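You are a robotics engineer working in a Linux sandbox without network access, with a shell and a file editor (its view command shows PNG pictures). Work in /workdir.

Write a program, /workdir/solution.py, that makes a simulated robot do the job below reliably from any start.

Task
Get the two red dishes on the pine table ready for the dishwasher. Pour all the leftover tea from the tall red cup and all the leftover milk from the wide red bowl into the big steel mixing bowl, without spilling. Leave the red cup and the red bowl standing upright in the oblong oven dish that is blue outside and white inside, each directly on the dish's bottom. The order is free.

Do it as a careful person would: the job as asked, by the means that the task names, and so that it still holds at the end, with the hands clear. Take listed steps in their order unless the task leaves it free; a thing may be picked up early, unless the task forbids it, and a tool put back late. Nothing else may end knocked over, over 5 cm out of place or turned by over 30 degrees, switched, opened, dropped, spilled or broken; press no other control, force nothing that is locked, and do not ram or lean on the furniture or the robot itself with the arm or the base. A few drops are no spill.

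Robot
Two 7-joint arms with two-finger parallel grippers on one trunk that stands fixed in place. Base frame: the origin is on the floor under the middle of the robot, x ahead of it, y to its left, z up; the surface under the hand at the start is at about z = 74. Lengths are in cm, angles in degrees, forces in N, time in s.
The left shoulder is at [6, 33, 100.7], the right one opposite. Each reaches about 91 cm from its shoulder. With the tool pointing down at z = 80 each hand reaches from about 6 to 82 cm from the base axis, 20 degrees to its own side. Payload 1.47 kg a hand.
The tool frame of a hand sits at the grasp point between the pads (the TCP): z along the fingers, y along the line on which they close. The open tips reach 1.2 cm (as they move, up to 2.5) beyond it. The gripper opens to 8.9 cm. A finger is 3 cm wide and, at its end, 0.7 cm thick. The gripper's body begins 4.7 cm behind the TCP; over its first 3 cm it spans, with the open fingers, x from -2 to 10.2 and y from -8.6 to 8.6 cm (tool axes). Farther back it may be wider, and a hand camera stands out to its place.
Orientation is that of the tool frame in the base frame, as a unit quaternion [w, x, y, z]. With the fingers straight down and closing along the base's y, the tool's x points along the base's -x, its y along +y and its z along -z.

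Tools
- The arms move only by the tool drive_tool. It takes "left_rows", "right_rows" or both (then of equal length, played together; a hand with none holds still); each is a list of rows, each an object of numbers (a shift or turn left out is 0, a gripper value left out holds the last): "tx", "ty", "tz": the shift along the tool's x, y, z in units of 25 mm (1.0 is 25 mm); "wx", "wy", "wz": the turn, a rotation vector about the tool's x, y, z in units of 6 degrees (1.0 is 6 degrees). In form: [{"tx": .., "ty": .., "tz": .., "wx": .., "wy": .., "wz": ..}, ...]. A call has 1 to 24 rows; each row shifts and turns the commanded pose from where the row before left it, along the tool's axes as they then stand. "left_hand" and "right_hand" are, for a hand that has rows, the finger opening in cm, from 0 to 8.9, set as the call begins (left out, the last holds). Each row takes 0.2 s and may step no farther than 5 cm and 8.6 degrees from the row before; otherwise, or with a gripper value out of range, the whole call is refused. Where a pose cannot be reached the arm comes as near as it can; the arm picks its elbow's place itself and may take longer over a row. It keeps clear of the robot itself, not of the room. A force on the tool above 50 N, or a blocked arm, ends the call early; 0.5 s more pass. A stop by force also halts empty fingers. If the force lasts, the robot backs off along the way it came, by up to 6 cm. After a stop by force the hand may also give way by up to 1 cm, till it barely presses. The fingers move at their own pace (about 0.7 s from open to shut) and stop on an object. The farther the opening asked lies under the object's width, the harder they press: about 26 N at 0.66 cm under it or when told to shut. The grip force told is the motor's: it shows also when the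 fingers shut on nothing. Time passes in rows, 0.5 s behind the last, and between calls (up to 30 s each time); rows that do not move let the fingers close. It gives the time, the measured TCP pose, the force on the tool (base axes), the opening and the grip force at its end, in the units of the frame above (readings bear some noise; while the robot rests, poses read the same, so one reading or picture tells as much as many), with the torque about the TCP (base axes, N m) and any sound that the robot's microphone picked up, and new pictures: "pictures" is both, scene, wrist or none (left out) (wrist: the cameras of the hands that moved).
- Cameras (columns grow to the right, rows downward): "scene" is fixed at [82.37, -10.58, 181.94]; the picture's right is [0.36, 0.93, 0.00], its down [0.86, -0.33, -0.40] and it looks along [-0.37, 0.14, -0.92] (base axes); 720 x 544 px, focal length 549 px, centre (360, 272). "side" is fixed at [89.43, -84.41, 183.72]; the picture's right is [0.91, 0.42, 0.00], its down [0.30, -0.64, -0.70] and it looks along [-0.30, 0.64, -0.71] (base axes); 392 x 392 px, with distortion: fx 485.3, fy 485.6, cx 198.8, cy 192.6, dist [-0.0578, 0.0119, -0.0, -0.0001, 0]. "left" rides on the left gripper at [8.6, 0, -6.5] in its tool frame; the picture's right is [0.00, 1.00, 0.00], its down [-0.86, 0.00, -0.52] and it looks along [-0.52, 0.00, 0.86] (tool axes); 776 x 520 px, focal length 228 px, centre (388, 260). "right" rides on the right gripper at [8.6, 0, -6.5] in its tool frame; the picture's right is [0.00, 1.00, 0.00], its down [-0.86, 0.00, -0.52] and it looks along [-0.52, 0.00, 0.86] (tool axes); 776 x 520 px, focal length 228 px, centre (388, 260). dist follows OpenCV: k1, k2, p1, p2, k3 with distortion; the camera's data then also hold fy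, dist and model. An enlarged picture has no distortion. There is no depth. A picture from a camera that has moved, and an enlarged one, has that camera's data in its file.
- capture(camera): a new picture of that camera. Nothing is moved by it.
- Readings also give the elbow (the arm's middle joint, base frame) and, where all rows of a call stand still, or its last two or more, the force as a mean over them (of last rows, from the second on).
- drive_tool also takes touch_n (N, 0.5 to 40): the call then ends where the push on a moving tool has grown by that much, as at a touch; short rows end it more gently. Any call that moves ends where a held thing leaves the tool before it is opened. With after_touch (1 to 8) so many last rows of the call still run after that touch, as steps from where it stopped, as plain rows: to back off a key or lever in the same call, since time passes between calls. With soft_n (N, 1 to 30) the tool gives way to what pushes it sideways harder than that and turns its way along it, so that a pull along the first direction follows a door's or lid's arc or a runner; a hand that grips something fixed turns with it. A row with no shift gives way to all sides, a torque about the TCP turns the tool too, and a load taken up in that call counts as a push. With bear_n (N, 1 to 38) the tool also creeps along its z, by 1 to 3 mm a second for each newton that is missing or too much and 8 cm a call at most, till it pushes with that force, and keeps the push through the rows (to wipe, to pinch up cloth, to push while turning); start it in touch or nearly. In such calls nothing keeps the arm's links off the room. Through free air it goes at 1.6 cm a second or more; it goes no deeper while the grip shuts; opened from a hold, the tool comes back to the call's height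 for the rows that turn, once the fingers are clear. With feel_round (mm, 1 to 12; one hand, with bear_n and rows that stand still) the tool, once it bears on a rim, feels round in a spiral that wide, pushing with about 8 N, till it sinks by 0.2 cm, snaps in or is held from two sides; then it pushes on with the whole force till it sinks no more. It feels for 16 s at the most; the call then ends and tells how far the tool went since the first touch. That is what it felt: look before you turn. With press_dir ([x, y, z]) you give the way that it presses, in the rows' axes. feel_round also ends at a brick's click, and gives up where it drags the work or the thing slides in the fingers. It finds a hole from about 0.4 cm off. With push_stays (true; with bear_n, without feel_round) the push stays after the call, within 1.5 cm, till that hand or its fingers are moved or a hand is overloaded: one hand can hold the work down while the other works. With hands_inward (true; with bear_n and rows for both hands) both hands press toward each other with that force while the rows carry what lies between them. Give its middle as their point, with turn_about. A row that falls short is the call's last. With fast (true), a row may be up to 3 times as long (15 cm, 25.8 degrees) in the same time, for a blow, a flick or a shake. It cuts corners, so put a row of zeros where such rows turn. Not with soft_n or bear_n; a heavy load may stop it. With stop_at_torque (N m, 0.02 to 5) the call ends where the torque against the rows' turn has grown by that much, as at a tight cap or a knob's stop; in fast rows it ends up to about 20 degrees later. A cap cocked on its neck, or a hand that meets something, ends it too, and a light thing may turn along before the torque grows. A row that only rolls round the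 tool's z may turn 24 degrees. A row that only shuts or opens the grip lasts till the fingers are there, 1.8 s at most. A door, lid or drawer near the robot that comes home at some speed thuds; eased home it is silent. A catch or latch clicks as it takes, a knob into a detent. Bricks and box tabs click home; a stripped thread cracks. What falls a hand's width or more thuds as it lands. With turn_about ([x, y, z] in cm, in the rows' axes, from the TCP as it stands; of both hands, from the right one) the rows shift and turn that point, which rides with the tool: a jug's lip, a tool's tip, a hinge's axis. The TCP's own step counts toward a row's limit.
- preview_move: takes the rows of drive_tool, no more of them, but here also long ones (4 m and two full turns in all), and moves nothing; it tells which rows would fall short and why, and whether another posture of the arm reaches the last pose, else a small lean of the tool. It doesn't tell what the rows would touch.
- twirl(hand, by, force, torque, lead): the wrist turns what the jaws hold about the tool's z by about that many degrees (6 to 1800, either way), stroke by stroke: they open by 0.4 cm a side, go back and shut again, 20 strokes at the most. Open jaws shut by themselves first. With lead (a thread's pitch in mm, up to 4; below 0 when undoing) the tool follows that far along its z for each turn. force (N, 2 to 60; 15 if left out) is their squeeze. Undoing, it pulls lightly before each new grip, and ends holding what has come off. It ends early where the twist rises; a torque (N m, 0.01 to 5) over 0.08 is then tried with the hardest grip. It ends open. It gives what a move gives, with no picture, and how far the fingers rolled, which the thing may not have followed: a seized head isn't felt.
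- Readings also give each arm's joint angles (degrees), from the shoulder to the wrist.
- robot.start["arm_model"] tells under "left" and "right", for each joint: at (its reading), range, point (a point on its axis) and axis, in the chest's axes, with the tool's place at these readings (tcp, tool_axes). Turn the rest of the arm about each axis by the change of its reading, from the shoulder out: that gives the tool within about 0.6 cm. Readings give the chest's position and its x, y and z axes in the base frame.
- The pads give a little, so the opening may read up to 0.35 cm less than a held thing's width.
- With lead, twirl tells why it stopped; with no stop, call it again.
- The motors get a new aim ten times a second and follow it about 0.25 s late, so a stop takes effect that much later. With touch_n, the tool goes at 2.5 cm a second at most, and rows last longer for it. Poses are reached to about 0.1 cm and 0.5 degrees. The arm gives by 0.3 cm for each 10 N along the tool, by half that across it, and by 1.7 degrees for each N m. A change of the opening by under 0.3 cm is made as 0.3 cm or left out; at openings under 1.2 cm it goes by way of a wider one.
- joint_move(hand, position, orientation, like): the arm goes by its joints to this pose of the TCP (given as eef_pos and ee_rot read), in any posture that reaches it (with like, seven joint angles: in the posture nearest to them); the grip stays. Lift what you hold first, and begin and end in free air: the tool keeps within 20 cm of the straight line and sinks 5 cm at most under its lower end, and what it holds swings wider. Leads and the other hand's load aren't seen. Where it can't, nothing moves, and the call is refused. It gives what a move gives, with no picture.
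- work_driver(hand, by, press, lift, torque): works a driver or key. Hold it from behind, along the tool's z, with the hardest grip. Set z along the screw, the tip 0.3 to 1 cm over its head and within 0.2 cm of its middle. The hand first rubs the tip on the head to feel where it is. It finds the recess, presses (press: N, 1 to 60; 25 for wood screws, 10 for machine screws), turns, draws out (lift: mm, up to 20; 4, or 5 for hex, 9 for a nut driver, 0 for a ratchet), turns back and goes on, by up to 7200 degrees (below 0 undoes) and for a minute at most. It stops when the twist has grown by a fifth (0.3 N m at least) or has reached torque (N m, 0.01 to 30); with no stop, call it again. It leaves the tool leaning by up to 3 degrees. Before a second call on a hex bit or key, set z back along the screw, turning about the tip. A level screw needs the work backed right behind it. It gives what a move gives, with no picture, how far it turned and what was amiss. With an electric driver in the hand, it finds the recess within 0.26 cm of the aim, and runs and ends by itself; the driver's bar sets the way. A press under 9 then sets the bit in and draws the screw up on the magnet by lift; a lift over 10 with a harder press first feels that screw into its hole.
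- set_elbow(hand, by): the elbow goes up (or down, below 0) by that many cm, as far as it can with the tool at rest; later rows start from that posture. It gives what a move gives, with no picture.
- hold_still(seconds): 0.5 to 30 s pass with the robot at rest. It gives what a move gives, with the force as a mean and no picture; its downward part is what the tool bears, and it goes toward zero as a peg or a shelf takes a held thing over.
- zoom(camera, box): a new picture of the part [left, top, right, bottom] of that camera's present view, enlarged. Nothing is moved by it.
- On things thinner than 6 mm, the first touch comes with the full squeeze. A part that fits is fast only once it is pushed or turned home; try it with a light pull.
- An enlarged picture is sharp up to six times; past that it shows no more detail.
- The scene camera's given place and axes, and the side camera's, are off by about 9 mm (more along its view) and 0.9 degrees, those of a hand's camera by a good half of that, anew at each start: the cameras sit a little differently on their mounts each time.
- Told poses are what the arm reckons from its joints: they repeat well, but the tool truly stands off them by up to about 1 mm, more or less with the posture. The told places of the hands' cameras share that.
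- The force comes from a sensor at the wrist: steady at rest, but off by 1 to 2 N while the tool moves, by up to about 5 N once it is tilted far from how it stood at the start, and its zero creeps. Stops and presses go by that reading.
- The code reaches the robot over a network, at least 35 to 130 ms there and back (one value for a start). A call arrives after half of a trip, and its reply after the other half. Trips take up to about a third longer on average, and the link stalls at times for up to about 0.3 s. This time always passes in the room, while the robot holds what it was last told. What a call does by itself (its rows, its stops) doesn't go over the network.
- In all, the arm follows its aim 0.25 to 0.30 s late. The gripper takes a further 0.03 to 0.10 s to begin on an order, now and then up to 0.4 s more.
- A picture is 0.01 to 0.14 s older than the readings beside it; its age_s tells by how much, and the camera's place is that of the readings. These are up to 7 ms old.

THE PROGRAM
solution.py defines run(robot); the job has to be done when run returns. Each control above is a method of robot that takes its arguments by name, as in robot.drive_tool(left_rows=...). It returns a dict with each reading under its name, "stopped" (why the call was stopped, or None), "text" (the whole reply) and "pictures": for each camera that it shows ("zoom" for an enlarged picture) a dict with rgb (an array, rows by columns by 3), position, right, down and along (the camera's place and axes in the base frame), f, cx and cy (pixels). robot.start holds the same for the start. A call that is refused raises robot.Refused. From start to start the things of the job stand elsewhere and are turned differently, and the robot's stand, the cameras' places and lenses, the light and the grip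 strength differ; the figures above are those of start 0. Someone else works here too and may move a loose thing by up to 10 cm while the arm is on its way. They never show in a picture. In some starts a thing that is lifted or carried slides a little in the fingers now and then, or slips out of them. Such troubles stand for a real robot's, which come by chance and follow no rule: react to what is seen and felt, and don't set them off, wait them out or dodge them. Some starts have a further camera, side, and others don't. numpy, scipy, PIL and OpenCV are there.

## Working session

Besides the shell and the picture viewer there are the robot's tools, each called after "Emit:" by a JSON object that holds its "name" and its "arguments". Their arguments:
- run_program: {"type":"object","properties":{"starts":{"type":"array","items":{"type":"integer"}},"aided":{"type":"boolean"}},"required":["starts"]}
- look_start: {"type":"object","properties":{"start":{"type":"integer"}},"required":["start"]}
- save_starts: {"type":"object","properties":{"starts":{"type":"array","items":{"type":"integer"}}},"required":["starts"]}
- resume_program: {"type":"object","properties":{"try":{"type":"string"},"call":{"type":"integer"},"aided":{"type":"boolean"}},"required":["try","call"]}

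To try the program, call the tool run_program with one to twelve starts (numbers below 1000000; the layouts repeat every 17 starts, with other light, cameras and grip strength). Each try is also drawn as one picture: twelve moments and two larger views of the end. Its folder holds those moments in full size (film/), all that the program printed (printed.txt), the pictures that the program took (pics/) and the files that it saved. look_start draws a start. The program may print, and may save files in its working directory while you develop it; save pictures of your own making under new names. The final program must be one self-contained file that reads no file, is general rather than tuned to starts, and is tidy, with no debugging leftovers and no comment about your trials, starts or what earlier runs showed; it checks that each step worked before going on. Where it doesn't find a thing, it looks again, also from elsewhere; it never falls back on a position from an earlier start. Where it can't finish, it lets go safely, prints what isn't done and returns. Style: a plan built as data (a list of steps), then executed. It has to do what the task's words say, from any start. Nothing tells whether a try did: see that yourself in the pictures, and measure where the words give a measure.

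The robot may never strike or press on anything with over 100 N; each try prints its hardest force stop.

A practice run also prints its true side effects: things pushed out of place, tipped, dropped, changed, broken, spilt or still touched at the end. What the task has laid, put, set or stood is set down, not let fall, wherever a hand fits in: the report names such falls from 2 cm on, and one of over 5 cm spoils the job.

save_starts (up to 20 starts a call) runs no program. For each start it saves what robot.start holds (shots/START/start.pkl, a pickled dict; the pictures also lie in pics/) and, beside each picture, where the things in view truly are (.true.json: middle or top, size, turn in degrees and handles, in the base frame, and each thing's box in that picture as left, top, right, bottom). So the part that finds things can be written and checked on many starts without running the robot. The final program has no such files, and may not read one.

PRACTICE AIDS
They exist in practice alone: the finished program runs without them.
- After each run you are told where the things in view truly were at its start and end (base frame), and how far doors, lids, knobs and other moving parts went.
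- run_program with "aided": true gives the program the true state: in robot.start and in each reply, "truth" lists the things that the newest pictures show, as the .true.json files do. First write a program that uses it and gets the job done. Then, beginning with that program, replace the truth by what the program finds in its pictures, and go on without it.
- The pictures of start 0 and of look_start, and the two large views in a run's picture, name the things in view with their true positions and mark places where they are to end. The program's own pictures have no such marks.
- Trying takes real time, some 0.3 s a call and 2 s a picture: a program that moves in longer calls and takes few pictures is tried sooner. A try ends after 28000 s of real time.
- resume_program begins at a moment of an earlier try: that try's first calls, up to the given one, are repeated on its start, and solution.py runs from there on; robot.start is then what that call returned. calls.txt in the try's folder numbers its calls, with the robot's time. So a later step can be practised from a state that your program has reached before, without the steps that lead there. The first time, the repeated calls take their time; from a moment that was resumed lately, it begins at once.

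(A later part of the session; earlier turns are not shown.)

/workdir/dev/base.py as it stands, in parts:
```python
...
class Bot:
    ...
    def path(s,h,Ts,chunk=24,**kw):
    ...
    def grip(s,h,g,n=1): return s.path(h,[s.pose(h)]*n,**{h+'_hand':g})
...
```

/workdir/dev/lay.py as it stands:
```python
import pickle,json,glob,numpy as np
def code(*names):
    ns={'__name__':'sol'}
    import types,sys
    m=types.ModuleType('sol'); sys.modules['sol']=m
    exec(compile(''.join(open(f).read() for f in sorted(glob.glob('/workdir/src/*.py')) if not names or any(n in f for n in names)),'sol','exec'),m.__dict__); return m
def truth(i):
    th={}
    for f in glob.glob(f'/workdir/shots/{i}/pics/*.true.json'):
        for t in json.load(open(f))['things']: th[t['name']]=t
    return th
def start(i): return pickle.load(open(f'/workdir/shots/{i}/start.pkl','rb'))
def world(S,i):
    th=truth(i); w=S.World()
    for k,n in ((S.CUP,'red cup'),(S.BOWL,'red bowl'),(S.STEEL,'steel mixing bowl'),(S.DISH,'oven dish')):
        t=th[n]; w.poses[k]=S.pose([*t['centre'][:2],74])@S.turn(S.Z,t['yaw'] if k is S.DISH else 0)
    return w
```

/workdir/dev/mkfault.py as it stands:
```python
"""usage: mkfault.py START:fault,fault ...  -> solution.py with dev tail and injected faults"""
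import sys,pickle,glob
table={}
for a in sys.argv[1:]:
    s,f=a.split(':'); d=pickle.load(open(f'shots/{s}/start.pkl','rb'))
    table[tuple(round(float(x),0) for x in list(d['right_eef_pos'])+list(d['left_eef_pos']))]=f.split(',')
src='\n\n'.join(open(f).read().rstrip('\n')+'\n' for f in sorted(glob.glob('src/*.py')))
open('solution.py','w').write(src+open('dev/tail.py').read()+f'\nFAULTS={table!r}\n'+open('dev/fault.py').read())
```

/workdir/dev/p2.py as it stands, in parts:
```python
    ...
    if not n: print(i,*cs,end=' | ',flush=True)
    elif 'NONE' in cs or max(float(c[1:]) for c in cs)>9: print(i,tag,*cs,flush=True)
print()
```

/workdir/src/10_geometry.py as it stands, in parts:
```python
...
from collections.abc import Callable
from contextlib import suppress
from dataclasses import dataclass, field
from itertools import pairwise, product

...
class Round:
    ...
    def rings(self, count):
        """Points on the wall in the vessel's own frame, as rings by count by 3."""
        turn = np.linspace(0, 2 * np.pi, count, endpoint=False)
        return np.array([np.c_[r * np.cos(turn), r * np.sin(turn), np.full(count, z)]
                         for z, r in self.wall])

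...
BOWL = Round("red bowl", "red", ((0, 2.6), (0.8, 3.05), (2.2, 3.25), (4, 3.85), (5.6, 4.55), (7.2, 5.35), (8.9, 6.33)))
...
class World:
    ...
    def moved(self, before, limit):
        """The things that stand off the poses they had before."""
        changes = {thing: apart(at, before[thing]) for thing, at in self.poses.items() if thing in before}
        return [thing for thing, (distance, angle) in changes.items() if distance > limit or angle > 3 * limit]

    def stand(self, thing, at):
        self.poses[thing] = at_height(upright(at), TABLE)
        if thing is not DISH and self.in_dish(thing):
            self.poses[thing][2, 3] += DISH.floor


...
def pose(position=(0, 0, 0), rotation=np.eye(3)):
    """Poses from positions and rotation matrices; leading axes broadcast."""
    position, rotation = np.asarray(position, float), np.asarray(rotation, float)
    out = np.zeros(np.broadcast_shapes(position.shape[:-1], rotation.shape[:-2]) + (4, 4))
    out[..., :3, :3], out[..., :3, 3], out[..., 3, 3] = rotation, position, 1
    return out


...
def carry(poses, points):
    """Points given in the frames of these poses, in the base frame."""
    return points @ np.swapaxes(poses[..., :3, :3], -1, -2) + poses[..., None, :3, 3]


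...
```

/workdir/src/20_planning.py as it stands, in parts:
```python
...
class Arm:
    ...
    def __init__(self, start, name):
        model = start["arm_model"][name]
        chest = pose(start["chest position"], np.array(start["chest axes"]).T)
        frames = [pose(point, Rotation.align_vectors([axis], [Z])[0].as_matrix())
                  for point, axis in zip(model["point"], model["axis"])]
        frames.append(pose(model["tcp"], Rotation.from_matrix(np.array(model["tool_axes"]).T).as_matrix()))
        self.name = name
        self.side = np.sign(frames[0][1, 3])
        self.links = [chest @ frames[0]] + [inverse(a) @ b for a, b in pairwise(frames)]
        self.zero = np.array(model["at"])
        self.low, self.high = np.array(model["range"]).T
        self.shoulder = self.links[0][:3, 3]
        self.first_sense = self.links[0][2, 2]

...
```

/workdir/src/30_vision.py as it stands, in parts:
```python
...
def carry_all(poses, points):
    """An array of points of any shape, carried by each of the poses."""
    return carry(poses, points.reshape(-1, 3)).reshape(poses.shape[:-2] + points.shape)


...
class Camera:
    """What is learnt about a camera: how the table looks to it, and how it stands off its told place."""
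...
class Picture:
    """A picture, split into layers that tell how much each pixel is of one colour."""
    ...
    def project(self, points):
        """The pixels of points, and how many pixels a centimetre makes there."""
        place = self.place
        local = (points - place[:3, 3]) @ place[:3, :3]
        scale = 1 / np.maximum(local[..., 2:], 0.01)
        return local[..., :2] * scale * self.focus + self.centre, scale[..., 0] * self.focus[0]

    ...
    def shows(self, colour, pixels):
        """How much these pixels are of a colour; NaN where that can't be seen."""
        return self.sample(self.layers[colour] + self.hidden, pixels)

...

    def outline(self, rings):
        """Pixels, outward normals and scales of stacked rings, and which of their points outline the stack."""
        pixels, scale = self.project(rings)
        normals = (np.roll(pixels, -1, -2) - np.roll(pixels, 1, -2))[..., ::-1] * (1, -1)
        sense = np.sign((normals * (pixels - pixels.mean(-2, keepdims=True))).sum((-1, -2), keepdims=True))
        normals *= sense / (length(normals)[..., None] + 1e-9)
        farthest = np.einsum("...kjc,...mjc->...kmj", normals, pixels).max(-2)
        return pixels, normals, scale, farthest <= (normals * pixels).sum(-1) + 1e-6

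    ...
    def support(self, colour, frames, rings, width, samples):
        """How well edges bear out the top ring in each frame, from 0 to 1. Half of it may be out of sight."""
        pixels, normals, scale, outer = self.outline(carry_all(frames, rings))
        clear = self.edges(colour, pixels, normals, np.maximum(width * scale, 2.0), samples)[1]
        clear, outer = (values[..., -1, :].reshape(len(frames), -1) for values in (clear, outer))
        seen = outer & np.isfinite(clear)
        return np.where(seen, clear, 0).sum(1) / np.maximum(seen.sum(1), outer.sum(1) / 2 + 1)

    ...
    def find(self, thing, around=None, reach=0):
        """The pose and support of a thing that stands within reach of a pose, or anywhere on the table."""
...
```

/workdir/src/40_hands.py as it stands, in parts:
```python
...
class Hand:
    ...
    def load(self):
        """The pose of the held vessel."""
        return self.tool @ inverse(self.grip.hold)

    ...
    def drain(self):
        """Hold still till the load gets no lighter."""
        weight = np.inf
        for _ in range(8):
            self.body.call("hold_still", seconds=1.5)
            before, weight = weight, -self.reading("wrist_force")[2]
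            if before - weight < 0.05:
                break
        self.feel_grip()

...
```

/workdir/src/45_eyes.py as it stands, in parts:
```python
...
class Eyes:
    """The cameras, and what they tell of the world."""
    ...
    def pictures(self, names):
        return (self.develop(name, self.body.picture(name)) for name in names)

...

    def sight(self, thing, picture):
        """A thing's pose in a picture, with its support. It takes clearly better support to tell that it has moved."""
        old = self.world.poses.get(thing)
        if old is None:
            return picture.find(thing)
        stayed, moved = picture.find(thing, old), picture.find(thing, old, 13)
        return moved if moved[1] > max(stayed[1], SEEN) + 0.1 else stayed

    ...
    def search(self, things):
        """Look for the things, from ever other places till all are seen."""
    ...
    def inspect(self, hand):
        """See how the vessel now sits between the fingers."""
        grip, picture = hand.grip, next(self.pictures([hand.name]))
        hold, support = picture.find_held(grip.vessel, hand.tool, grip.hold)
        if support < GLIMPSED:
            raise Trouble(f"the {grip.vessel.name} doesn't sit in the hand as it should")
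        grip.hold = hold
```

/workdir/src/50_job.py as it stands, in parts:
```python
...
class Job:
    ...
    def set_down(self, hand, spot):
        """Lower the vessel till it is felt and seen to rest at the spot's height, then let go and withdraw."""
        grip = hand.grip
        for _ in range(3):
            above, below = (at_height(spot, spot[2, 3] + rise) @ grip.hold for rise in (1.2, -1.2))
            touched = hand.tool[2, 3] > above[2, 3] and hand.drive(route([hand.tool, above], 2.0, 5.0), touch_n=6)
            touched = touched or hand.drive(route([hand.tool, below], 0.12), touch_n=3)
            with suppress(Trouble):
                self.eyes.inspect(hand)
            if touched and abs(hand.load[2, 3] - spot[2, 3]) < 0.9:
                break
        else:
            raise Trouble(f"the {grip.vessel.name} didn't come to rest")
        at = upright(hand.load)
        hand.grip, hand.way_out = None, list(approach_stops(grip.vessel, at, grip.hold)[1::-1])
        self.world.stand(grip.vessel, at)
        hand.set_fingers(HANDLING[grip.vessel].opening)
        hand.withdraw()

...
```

View /workdir/pics/v.png

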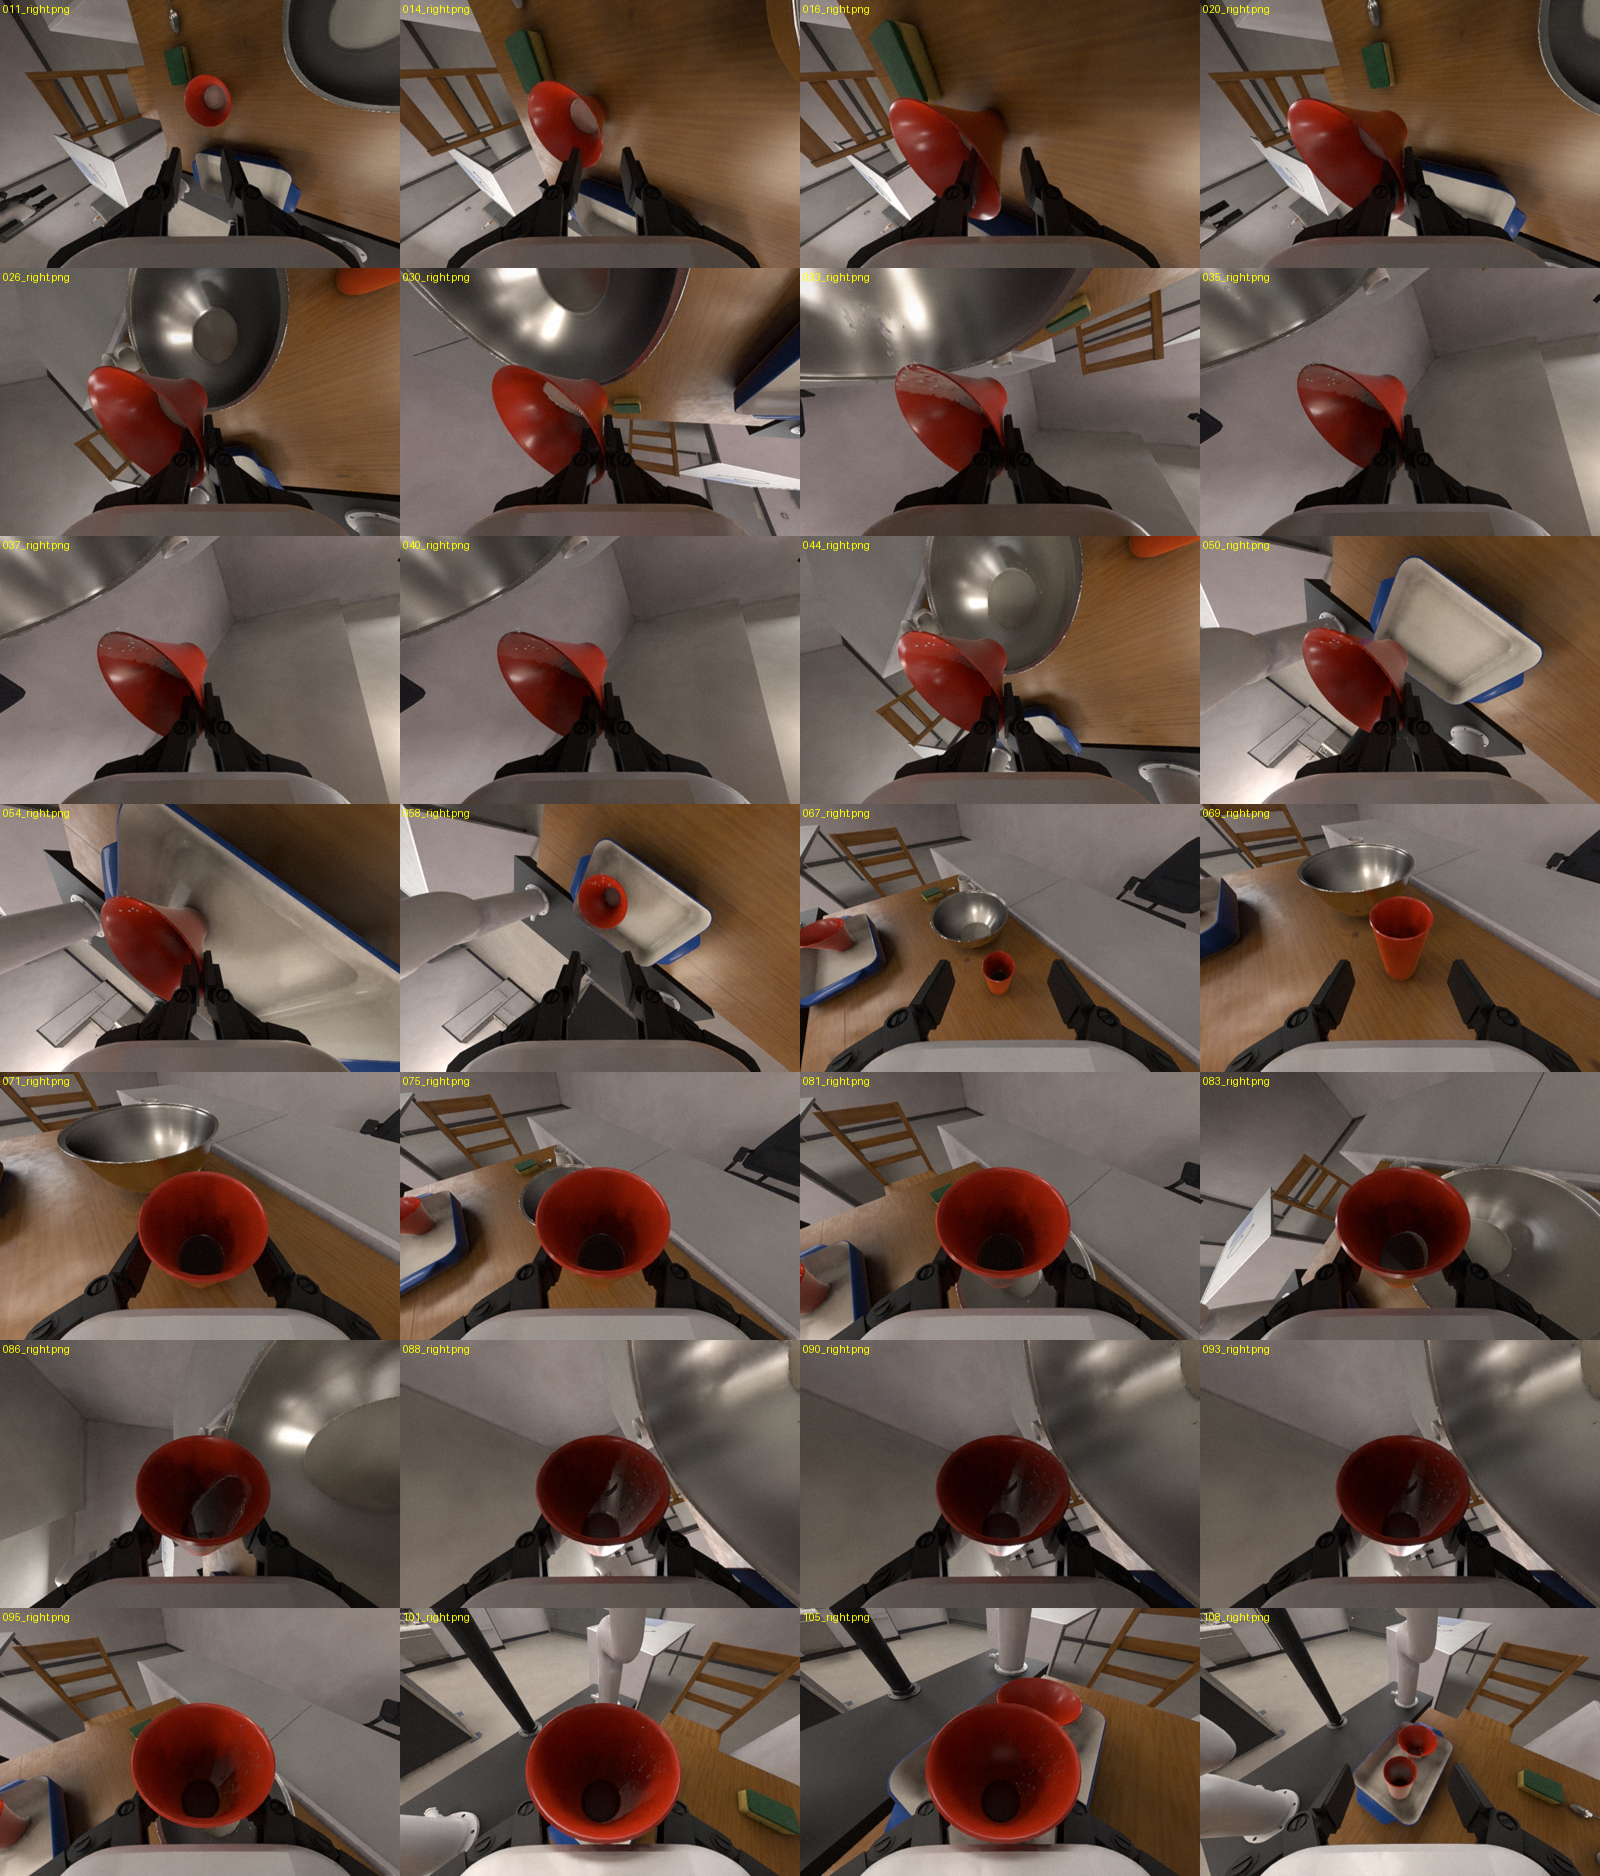

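```bash
cd /workdir && cat > dev/milk.py <<'EOF'
import sys,glob,json,re; sys.path.insert(0,'dev')
from lay import *
from PIL import Image
S=code()
for d in sorted(glob.glob('runs/01[01]_*')):
    fs=sorted(f for f in glob.glob(d+'/pics/*.json') if re.search(r'\d_(left|right).json',f) and not f.split('/')[-1].startswith('000'))
    j=json.load(open(fs[0])); rgb=np.array(Image.open(fs[0][:-4]+'png').convert('RGB'))
    if 'position' not in j: print(j); break
    j['rgb']=rgb; p=S.Picture(S.Camera(),j)
    i=int(d.split('start')[1]); at,s=p.find(S.BOWL,world(S,i).poses[S.BOWL],3)
    res=[]
    for z in np.arange(1,7,.25):
        r=np.interp(z,*np.transpose(S.BOWL.wall))-.25; a=np.linspace(0,6.28,60)
        ring=lambda r:np.c_[r*np.cos(a),r*np.sin(a),np.full(60,z)]
        v=[np.nanmean(p.shows('red',p.project(S.carry(at,ring(r+e)))[0])) for e in(-.25,.25)]
        res.append((v[1]-v[0],z))
    print(i,'%.2f z=%.2f'%max(res),end=' | ')
EOF
python dev/milk.py; echo; cat /tmp/a.txt /tmp/b.txt
```

```text
10 0.63 z=3.25 | 11 0.74 z=3.00 | 12 0.86 z=3.00 | 13 0.73 z=3.00 | 14 0.96 z=3.00 | 15 0.71 z=3.00 | 16 0.77 z=3.00 | 17 0.61 z=3.25 | 18 0.54 z=3.25 | 19 0.80 z=3.00 | 20 0.80 z=3.00 | 9 0.79 z=3.25 | 21 0.77 z=3.00 | 22 0.80 z=3.00 | 23 0.92 z=3.00 | 24 0.79 z=3.25 | 25 0.72 z=3.00 | 26 0.86 z=3.00 | 27 0.68 z=2.75 | 28 0.82 z=3.00 | 29 0.47 z=2.75 | 30 0.83 z=2.75 | 31 0.87 z=3.00 | 32 0.63 z=3.00 | 
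```

```bash
cd /workdir && while pgrep -f dev/p2.py >/dev/null; do sleep 5; done; cat /tmp/a.txt /tmp/b.txt
```

```text
Still running in the background as job /tmp/bash_jobs.1000/0447430a02a1 (pid 3773).
```

```bash
kill -- -$(cat /tmp/bash_jobs.1000/0447430a02a1/pid); ps aux | grep "[p]ython dev" | wc -l; cat /tmp/a.txt /tmp/b.txt
```

```text
0
```

```bash
cd /workdir && wc -c /tmp/a.txt /tmp/b.txt; python dev/mkfault.py 4:ghostbowl,ghostcup 32:noside 6:retakecup 7:retakebowl 9:ghostbowl,ghostcup,retakebowl 14:retakecup,noside 12:ghostbowl,ghostcup,noside 3:retakebowl,ghostcup
```

```text
0 /tmp/a.txt
0 /tmp/b.txt
0 total
```

Emit:
{"name": "run_program", "arguments": {"starts": [4,32,6,7,9,14,12,3], "aided": true}}

```text
start 4: the program ran to its end; ended at 173 s after 100 calls; force stops 0; side effects: none; picture: runs/013_start4/film.png
truly, at the start (base frame, cm): red cup middle [55.3, -42.8, 81.3], turned -134.0 degrees; steel mixing bowl middle [70.0, -19.7, 80.2], turned 180.0 degrees; oven dish middle [36.9, 1.1, 77.0], turned -76.0 degrees; red bowl middle [63.5, 3.1, 78.5], turned 102.0 degrees
truly, at the end (base frame, cm): red cup middle [38.7, -6.0, 81.9], turned -84.0 degrees; steel mixing bowl middle [70.0, -19.7, 80.2], turned 180.0 degrees; oven dish middle [36.9, 1.1, 77.0], turned -76.0 degrees; red bowl middle [38.2, 7.8, 79.1], turned 108.0 degrees
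faults ['ghostbowl', 'ghostcup']
take the red bowl: the red bowl has been moved
take the red cup: the red cup has been moved
all done

start 32: the program ran to its end; ended at 153 s after 86 calls; force stops 0; side effects: none; picture: runs/013_start32/film.png
truly, at the start (base frame, cm): red cup middle [49.0, -30.3, 81.3], turned -64.0 degrees; steel mixing bowl middle [66.5, -9.1, 80.2], turned 87.0 degrees; oven dish middle [29.5, -12.7, 77.0], turned 83.0 degrees; red bowl middle [65.5, 15.5, 78.5], turned 91.0 degrees
truly, at the end (base frame, cm): red cup middle [27.5, -20.4, 81.9], turned -124.0 degrees; steel mixing bowl middle [66.5, -9.1, 80.2], turned 87.0 degrees; oven dish middle [29.5, -12.7, 77.0], turned 83.0 degrees; red bowl middle [30.5, -6.2, 79.1], turned 112.0 degrees
faults ['noside']
all done

start 6: the program ran to its end; ended at 262 s after 152 calls; force stops 0; side effects: none; picture: runs/013_start6/film.png
truly, at the start (base frame, cm): red cup middle [58.7, -26.8, 81.3], turned -173.0 degrees; steel mixing bowl middle [69.3, -6.6, 80.2], turned -7.0 degrees; oven dish middle [30.5, -4.4, 77.0], turned -90.0 degrees; red bowl middle [46.9, 23.8, 78.5], turned -44.0 degrees
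truly, at the end (base frame, cm): red cup middle [29.2, -11.6, 81.9], turned -114.0 degrees; steel mixing bowl middle [69.3, -6.6, 80.2], turned -7.0 degrees; oven dish middle [30.5, -4.4, 77.0], turned -90.0 degrees; red bowl middle [29.8, 2.5, 79.1], turned -6.0 degrees
faults ['retakecup']
take the red cup: the red bowl has been moved
all done

start 7: the program ran to its end; ended at 245 s after 132 calls; force stops 0; side effects: none; picture: runs/013_start7/film.png
truly, at the start (base frame, cm): red cup middle [50.1, -16.7, 81.3], turned -104.0 degrees; steel mixing bowl middle [77.4, -23.9, 80.2], turned -106.0 degrees; oven dish middle [32.1, -8.5, 77.0], turned 88.0 degrees; red bowl middle [62.7, 5.9, 78.5], turned 178.0 degrees
truly, at the end (base frame, cm): red cup middle [33.9, -15.9, 81.9], turned -67.0 degrees; steel mixing bowl middle [77.4, -23.9, 80.2], turned -106.0 degrees; oven dish middle [32.1, -8.5, 77.0], turned 88.0 degrees; red bowl middle [32.2, -2.1, 79.1], turned -135.0 degrees
faults ['retakebowl']
all done

start 9: the program ran to its end; ended at 254 s after 146 calls; force stops 0; side effects: none; picture: runs/013_start9/film.png
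truly, at the start (base frame, cm): red cup middle [39.1, -38.7, 81.3], turned 150.0 degrees; steel mixing bowl middle [78.4, -20.8, 80.2], turned 173.0 degrees; oven dish middle [44.9, -15.6, 77.0], turned 1.0 degrees; red bowl middle [44.6, 16.1, 78.5], turned 87.0 degrees
truly, at the end (base frame, cm): red cup middle [37.7, -18.0, 81.9], turned 175.0 degrees; steel mixing bowl middle [78.4, -20.8, 80.2], turned 173.0 degrees; oven dish middle [44.9, -15.6, 77.0], turned 1.0 degrees; red bowl middle [51.4, -13.0, 79.1], turned 80.0 degrees
faults ['ghostbowl', 'ghostcup', 'retakebowl']
take the red bowl: the red bowl has been moved
take the red cup: the red cup has been moved
all done

start 14: the program ran to its end; ended at 352 s after 196 calls; force stops 0; side effects: none; picture: runs/013_start14/film.png
truly, at the start (base frame, cm): red cup middle [68.8, -34.4, 81.3], turned -150.0 degrees; steel mixing bowl middle [80.4, -13.2, 80.2], turned -86.0 degrees; oven dish middle [34.4, -27.1, 77.0], turned 74.0 degrees; red bowl middle [47.9, 25.1, 78.5], turned 165.0 degrees
truly, at the end (base frame, cm): red cup middle [32.5, -33.3, 81.9], turned -129.0 degrees; steel mixing bowl middle [80.4, -13.2, 80.2], turned -86.0 degrees; oven dish middle [34.4, -27.1, 77.0], turned 74.0 degrees; red bowl middle [35.4, -20.7, 79.1], turned -173.0 degrees
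faults ['noside', 'retakecup']
take the red cup: the red cup has slid in the fingers
take the red cup: the red cup has been moved
take the red cup: the red cup has been moved
take the red cup: the red cup has been moved
take the red cup: the red cup has been moved
take the red cup: the red cup has been moved
all done

start 12: the program ran to its end; ended at 190 s after 98 calls; force stops 0; side effects: none; picture: runs/013_start12/film.png
truly, at the start (base frame, cm): red cup middle [38.1, -43.0, 81.3], turned -78.0 degrees; steel mixing bowl middle [73.8, -21.3, 80.2], turned 9.0 degrees; oven dish middle [30.5, -16.3, 77.0], turned -90.0 degrees; red bowl middle [47.4, 13.4, 78.5], turned -14.0 degrees
truly, at the end (base frame, cm): red cup middle [33.0, -24.0, 81.9], turned -17.0 degrees; steel mixing bowl middle [73.8, -21.3, 80.2], turned 9.0 degrees; oven dish middle [30.5, -16.3, 77.0], turned -90.0 degrees; red bowl middle [30.3, -10.4, 79.1], turned 32.0 degrees
faults ['ghostbowl', 'ghostcup', 'noside']
take the red bowl: the red bowl has been moved
take the red cup: the red cup has been moved
all done

start 3: the program ran to its end; ended at 248 s after 137 calls; force stops 0; side effects: none; picture: runs/013_start3/film.png
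truly, at the start (base frame, cm): red cup middle [34.1, -40.5, 81.3], turned 22.0 degrees; steel mixing bowl middle [71.5, -26.6, 80.2], turned -74.0 degrees; oven dish middle [34.5, 7.9, 77.0], turned 161.0 degrees; red bowl middle [63.2, 0.8, 78.5], turned 91.0 degrees
truly, at the end (base frame, cm): red cup middle [26.7, 7.7, 81.9], turned 35.0 degrees; steel mixing bowl middle [71.5, -26.6, 80.2], turned -74.0 degrees; oven dish middle [34.5, 7.9, 77.0], turned 161.0 degrees; red bowl middle [41.7, 8.0, 79.1], turned 90.0 degrees
faults ['ghostcup', 'retakebowl']
take the red cup: the red cup has been moved
all done
```

```bash
cd /workdir && (setsid nohup python dev/p2.py 7.0 4 1 > /tmp/a.txt 2>&1 &) ; awk '$1>160 && $1<185' runs/013_start6/log.txt | grep "see.*red" | cut -c1-120; echo; awk '$1>165' runs/013_start14/log.txt | grep -v "steel\|dish\|plan left" | head -60 | cut -c1-140; grep -h " hold " runs/013_*/log.txt | head -24 | tr '\n' ' '
```

```text
162.7   see right red cup 0.90 [ 32.4 -10.9] err [ 0. -0.]
162.7   see scene red cup 0.95 [ 32.2 -10.3] err [-0.2  0.6]
179.2   see scene red bowl 0.00 [30.  3.] err [0.2 0.5]
179.2   see side red bowl 0.66 [27.8 -7.7] err [ -2.  -10.2]
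179.2   see left red cup 0.93 [ 32.2 -11. ] err [-0.2 -0.1]
179.2   see scene red cup 0.55 [ 32.2 -10.2] err [-0.2  0.7]
179.2   see side red cup 0.90 [ 31.7 -10.6] err [-0.7  0.3]

170.5 drive r [ 75.2 -11.6 101.2] F [-0.9 -1.1  0. ] gap 6.79  
170.5   held red cup 0.92 slid [ 0. -0.  0.] lean 1 z 90.9 err [-0.1 -0.1 -0.1] 0
176.4 drive r [ 34.3 -35.3 101.3] F [-0.4 -0.7 -0.4] gap 6.79  
177.2 drive r [ 34.2 -35.5 101.2] F [ 0.  -1.4 -0.3] gap 6.79  
177.2   see scene red bowl 0.79 [ 35.3 -20.4] err [-0.1  0.3]
177.2   held red cup 0.95 slid [-0.1 -0.1  0.1] lean 0 z 90.9 err [-0.  -0.1 -0.1] 1
184.7 drive r [ 34.2 -35.6  86.1] F [-0.3 -0.9 -0.4] gap 6.79  
187.9 drive r [ 34.1 -35.6  84.8] F [-0.3 -0.7  0.6] gap 6.79 stopped in row 13 (right hand): the force on the tool changed by as much as wa
187.9   held red cup 0.72 slid [-0.1 -0.1  0.1] lean 1 z 74.6 err [-0.1 -0.  -0. ] 1
189.6 drive r [ 34.1 -35.6  84.8] F [-0.2 -0.6  0.8] gap 8.89  
193.2 drive r [ 32.5 -41.9 103.1] F [-0.5 -0.9 -0.1] gap 8.89  
193.2   see right red cup 0.81 [ 34.4 -34.7] err [0.1 0. ]
193.2   see scene red cup 0.94 [ 33.7 -34.7] err [-0.6 -0. ]
193.2 plan right red cup [6.7 6.8 6.8 6.8] pitch 22
201.2 joint r [ 31.4 -41.6 103. ] F [-0.6 -0.6  0.3] gap 8.89  [ -55.  -15.   -6.  139.   45.  107. -139.]
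202.4 drive r [ 31.4 -41.6 103. ] F [-0.4 -0.6  0.2] gap 8.89  
202.4   see scene red bowl 0.73 [ 35.4 -20.5] err [-0.   0.2]
202.4   see right red cup 0.84 [ 34.3 -34.7] err [0. 0.]
206.0 drive r [ 32.  -41.5  88.3] F [-0.3 -1.2  0.7] gap 8.89  
206.0   see right red cup 0.71 [ 33.9 -29.5] err [-0.4  5.2]
208.9 drive r [ 31.9 -41.7 103. ] F [-0.7 -0.9  0.6] gap 8.89  
208.9   see scene red cup 0.94 [ 33.8 -34.7] err [-0.5 -0. ]
208.9 plan right red cup [6.7 6.8 6.8 6.8] pitch 22
216.3 joint r [ 31.4 -41.7 103. ] F [-0.3 -0.5  0.3] gap 8.89  [ -55.  -15.   -6.  139.   45.  108. -139.]
217.5 drive r [ 31.5 -41.7 103. ] F [-0.3 -0.8  0.3] gap 8.89  
217.5   see scene red bowl 0.73 [ 35.4 -20.5] err [-0.   0.2]
217.5   see right red cup 0.83 [ 34.3 -34.7] err [0. 0.]
221.1 drive r [ 32.  -41.5  88.3] F [-0.6 -1.   0.4] gap 8.89  
221.1   see right red cup 0.71 [ 33.9 -29.5] err [-0.4  5.2]
224.0 drive r [ 32.  -41.6 103. ] F [-0.5 -0.9  0.5] gap 8.89  
224.0   see scene red cup 0.94 [ 33.8 -34.7] err [-0.5 -0. ]
224.0 plan right red cup [6.7 6.8 6.8 6.8] pitch 22
231.7 joint r [ 31.4 -41.6 103. ] F [-0.5 -0.6  0.2] gap 8.89  [ -52.  -15.   -9.  139.   44.  107. -139.]
232.9 drive r [ 31.4 -41.6 103. ] F [-0.3 -0.7  0.4] gap 8.89  
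232.9   see scene red bowl 0.73 [ 35.4 -20.5] err [-0.   0.2]
232.9   see right red cup 0.84 [ 34.3 -34.7] err [0. 0.]
236.6 drive r [ 32.1 -41.6  88.2] F [-0.3 -0.8  0.4] gap 8.89  
236.6   see right red cup 0.71 [ 33.9 -29.5] err [-0.4  5.2]
239.5 drive r [ 32.  -41.5 103. ] F [-0.6 -0.8  0.4] gap 8.89  
239.5   see scene red cup 0.95 [ 33.8 -34.7] err [-0.5 -0. ]
239.5 plan right red cup [6.7 6.8 6.8 6.8] pitch 22
247.9 joint r [ 33.3 -42.  103. ] F [-0.7 -1.1 -0.4] gap 8.89  [ -50.   -4.   -4.  127.   40.  113. -144.]
249.1 drive r [ 33.3 -42.  103. ] F [-0.6 -1.1 -0.1] gap 8.89  
249.1   see scene red bowl 0.73 [ 35.4 -20.5] err [-0.   0.2]
249.1   see right red cup 0.84 [ 34.4 -34.6] err [0.1 0.1]
252.7 drive r [ 33.9 -42.   88.3] F [-0.6 -0.6  0.3] gap 8.89  
252.7   see right red cup 0.68 [ 34.9 -29.6] err [0.6 5.1]
255.7 drive r [ 33.9 -41.8 103. ] F [-0.5 -0.4  0.2] gap 8.89  
255.7   see scene red cup 0.93 [ 33.7 -34.7] err [-0.6 -0. ]
255.7 plan right red cup [6.7 6.8 6.8 6.8] pitch 22
264.4 joint r [ 33.3 -42.  103. ] F [-0.2 -0.5  0.1] gap 8.89  [ -48.   -3.   -5.  127.   40.  113. -144.]
265.6 drive r [ 33.3 -42.  103. ] F [-0.2 -0.5  0.5] gap 8.89  
265.6   see scene red bowl 0.74 [ 35.4 -20.5] err [-0.   0.2]
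265.6   see right red cup 0.83 [ 34.4 -34.6] err [0.1 0.1]
269.1 drive r [ 33.9 -42.   88.3] F [-0.6 -0.8  0.4] gap 8.89  
269.1   see right red cup 0.69 [ 35.  -29.6] err [0.7 5.1]
272.1 drive r [ 33.9 -41.9 103.1] F [-0.3 -0.8  0.2] gap 8.89  
272.1   see scene red cup 0.93 [ 33.7 -34.7] err [-0.6 -0. ]
272.1 plan right red cup [6.7 6.8 6.8 6.8] pitch 22
280.1 joint r [ 33.3 -41.8 103. ] F [-0.3 -0.7 -0.1] gap 8.89  [ -45.  -12.   -4.  129.   36.  105. -140.]
70.9 hold [[-0.9, 0.8, -1.6]] 73.0 hold [[-0.8, 0.7, -1.5]] 75.2 hold [[-0.9, 0.8, -1.6]] 157.5 hold [[-0.9, 1.2, -1.4]] 159.7 hold [[-1.0, 1.1, -1.4]] 58.1 hold [[-0.5, -1.4, 0.0]] 60.2 hold [[-0.7, -1.6, 0.1]] 62.3 hold [[-0.9, -1.3, 0.1]] 110.7 hold [[-0.1, -1.1, -0.8]] 160.6 hold [[-0.3, -1.4, -0.4]] 162.7 hold [[-0.4, -1.6, -0.3]] 164.8 hold [[-0.4, -1.5, -0.4]] 316.0 hold [[-0.8, -1.4, 0.3]] 318.1 hold [[-0.8, -0.9, 0.3]] 55.1 hold [[0.1, -0.6, -0.3]] 57.2 hold [[-0.1, -0.7, -0.3]] 137.6 hold [[-0.4, -0.2, 0.1]] 139.7 hold [[-0.3, -0.3, 0.2]] 141.7 hold [[0.0, -0.4, 0.1]] 214.4 hold [[0.1, -0.3, 0.8]] 216.4 hold [[0.0, -0.7, 0.8]] 48.5 hold [[-0.2, -0.3, -1.2]] 50.6 hold [[-0.3, -0.5, -1.3]] 121.0 hold [[0.5, -0.6, 0.0]] 
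```

```bash
cd /workdir && python - <<'EOF'
def sub(f,a,b):
    s=open(f).read(); assert s.count(a)==1,(f,a,s.count(a)); open(f,'w').write(s.replace(a,b))
sub('src/10_geometry.py','from contextlib import suppress\n','from contextlib import suppress\nfrom copy import copy\n')
sub('src/30_vision.py','''    def outline(self, rings):
''','''    def without(self, bodies):
        """A copy that leaves out what these bodies cover, each given by points on its surface."""
        out = copy(self)
        out.hidden = self.hidden.copy()
        for pixels, scale in map(self.project, bodies):
            ahead = np.rint(pixels[scale < self.focus[0] / 3]).astype(np.int32)
            if len(ahead):
                cv2.fillConvexPoly(out.hidden, cv2.convexHull(ahead), float("nan"))
        return out

    def outline(self, rings):
''')
f='src/45_eyes.py'
sub(f,'''    def sight(self, thing, picture):
        """A thing's pose in a picture, with its support. It takes clearly better support to tell that it has moved."""
        old = self.world.poses.get(thing)
''','''    def single_out(self, thing, picture):
        """The picture without the other red vessels, which hide the thing or run into it."""
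        return picture.without(carry_all(at, other.rings(24) * 1.1) for other, at in self.world.poses.items()
                               if other is not thing and other.colour == "red")

    def sight(self, thing, picture):
        """A thing's pose in a picture, with its support. It takes clearly better support to tell that it has moved."""
        old, picture = self.world.poses.get(thing), self.single_out(thing, picture)
''')
sub(f,'''        grip, picture = hand.grip, next(self.pictures([hand.name]))
''','''        grip = hand.grip
        picture = self.single_out(grip.vessel, next(self.pictures([hand.name])))
''')
sub('src/40_hands.py','before - weight < 0.05','before - weight < 0.15')
EOF
cat > dev/v7.py <<'EOF'
"""replay saved pictures of a run against true end poses: v7.py RUN FROM"""
import sys,glob,json,re,types; sys.path.insert(0,'dev')
from lay import *
from PIL import Image
S=code(); np.set_printoptions(precision=1,suppress=True)
d=sys.argv[1]; w=world(S,int(d.split('start')[1]))
w.stand(S.CUP,S.pose([*eval(sys.argv[2]),74])); w.stand(S.BOWL,S.pose([*eval(sys.argv[3]),74]))
E=S.Eyes.__new__(S.Eyes); E.world=w; cams={}
for f in sorted(glob.glob(d+'/pics/*.json')):
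    m=re.search(r'(\d+)_(\w+)\.json',f)
    if not m or not(int(m[1])==0 or int(sys.argv[4])<=int(m[1])<=int(sys.argv[5])): continue
    j=json.load(open(f)); j['rgb']=np.array(Image.open(f[:-4]+'png').convert('RGB')); p=S.Picture(cams.setdefault(m[2],S.Camera()),j)
    if int(m[1]): print(m[1],m[2],*[f'{t.name} {s:.2f} {(a-w.poses[t])[:2,3]} (plain {p.find(t,w.poses[t])[1]:.2f}/{p.find(t,w.poses[t],13)[1]:.2f})' for t in (S.CUP,S.BOWL) for a,s in [E.sight(t,p)]])
EOF
grep -n "" runs/013_start14/calls.txt | sed -n '104,122p' | cut -c1-90; ls runs/013_start14/pics | grep png | tr '\n' ' ' | cut -c400-1100; cat /tmp/a.txt
```

```text
104:104 189.6 s drive_tool
105:105 193.2 s drive_tool
106:106 193.3 s capture
107:107 193.6 s capture
108:108 201.2 s joint_move
109:109 201.3 s preview_move
110:110 202.4 s drive_tool
111:111 202.5 s capture
112:112 203.0 s capture
113:113 206.0 s drive_tool
114:114 206.1 s capture
115:115 208.9 s drive_tool
116:116 209.0 s capture
117:117 216.3 s joint_move
118:118 216.4 s preview_move
119:119 217.5 s drive_tool
120:120 217.6 s capture
121:121 218.0 s capture
122:122 221.1 s drive_tool
.png 078_right.png 082_scene.png 086_scene.png 087_right.png 089_right.png 091_right.png 095_right.png 098_scene.png 099_right.png 101_right.png 104_right.png 106_right.png 108_right.png 113_right.png 115_right.png 120_scene.png 121_right.png 125_right.png 128_right.png 129_scene.png 133_scene.png 134_right.png 136_right.png 138_scene.png 142_scene.png 143_right.png 145_right.png 147_scene.png 151_scene.png 152_right.png 154_right.png 156_scene.png 160_scene.png 161_right.png 163_right.png 165_scene.png 169_scene.png 170_right.png 172_right.png 174_scene.png 178_scene.png 179_right.png 181_right.png 183_right.png 186_right.png 191_scene.png 192_right.png 194_right.png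 196_right.png 198_right.
bash: line 74: setsid: command not found
```

```bash
cd /workdir && python dev/v7.py runs/013_start14 34.3,-34.7 35.4,-20.7 128 145; ls runs/013_start6/pics | grep "side.png" | tr '\n' ' '; python dev/v7.py runs/013_start6 32.4,-10.9 29.8,2.5 104 122
```

```text
128 right red cup 0.93 [-0.1  0.1] (plain 0.79/0.79) red bowl 0.78 [0.2 0.2] (plain 0.79/0.79)
129 scene red cup 0.94 [-2.4 -0. ] (plain 0.94/0.94) red bowl 0.73 [-1.8  0.2] (plain 0.73/0.73)
133 scene red cup 0.94 [-2.3 -0. ] (plain 0.94/0.94) red bowl 0.73 [-1.8  0.2] (plain 0.73/0.72)
134 right red cup 0.94 [-0.1  0.1] (plain 0.83/0.83) red bowl 0.81 [0.2 0.2] (plain 0.81/0.81)
136 right red cup 0.68 [-0.1  0.2] (plain 0.39/0.66) red bowl 0.87 [-0.1  0.2] (plain 0.82/0.82)
138 scene red cup 0.94 [-2.3 -0. ] (plain 0.94/0.94) red bowl 0.72 [-1.8  0.2] (plain 0.72/0.73)
142 scene red cup 0.94 [-2.4 -0. ] (plain 0.94/0.94) red bowl 0.72 [-1.8  0.2] (plain 0.72/0.73)
143 right red cup 0.94 [-0.1  0.1] (plain 0.80/0.80) red bowl 0.81 [0.2 0.2] (plain 0.81/0.81)
145 right red cup 0.69 [-0.1  0.2] (plain 0.39/0.66) red bowl 0.87 [-0.   0.2] (plain 0.82/0.82)
000_side.png 009_side.png 023_side.png 058_side.png 064_side.png 078_side.png 100_side.png 110_side.png 117_side.png 120_side.png 126_side.png 139_side.png 144_side.png 165_side.png 176_side.png 105 right red cup 0.66 [ 0.7 -0.4] (plain 0.52/0.62) red bowl 0.88 [ 0.7 -0.1] (plain 0.76/0.77)
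108 right red cup 0.86 [ 0.5 -0.1] (plain 0.87/0.87) red bowl 0.74 [0.8 0. ] (plain 0.64/0.73)
109 scene red cup 0.95 [ 0.2 -0.1] (plain 0.95/0.95) red bowl 0.85 [ 0.6 -0.3] (plain 0.85/0.85)
110 side red cup 0.67 [-0.8  2.5] (plain 0.50/0.69) red bowl 0.89 [-1.4  0.5] (plain 0.89/0.89)
116 scene red cup 0.80 [ 0.1 -0.1] (plain 0.80/0.80) red bowl -0.01 [0. 0.] (plain -0.01/0.19)
117 side red cup 0.92 [-1.4  0.5] (plain 0.92/0.93) red bowl 0.59 [-0.7  0.7] (plain 0.59/0.64)
118 left red cup 0.79 [-0.  -0.3] (plain 0.79/0.80) red bowl 0.47 [ 0.4 -0.2] (plain 0.47/0.47)
119 scene red cup 0.80 [ 0.1 -0.1] (plain 0.80/0.80) red bowl -0.01 [0. 0.] (plain -0.01/0.19)
120 side red cup 0.93 [-1.4  0.6] (plain 0.93/0.93) red bowl 0.61 [-0.7  0.7] (plain 0.61/0.64)
```

```bash
cd /workdir && timeout 560 python dev/p2.py 7.0 3 1; echo finished $?
```

```text
finished 124
```

```bash
cd /workdir && sed -i "s/^    elif 'NONE' in cs/    elif print('.',end='',flush=True) or 'NONE' in cs/" dev/p2.py && (OMP_NUM_THREADS=1 OPENBLAS_NUM_THREADS=1 nohup python dev/p2.py 7.0 6 5 > /tmp/a.txt 2>&1 &) ; python dev/mkfault.py && sleep 45 && cat /tmp/a.txt
```

```text
....
```

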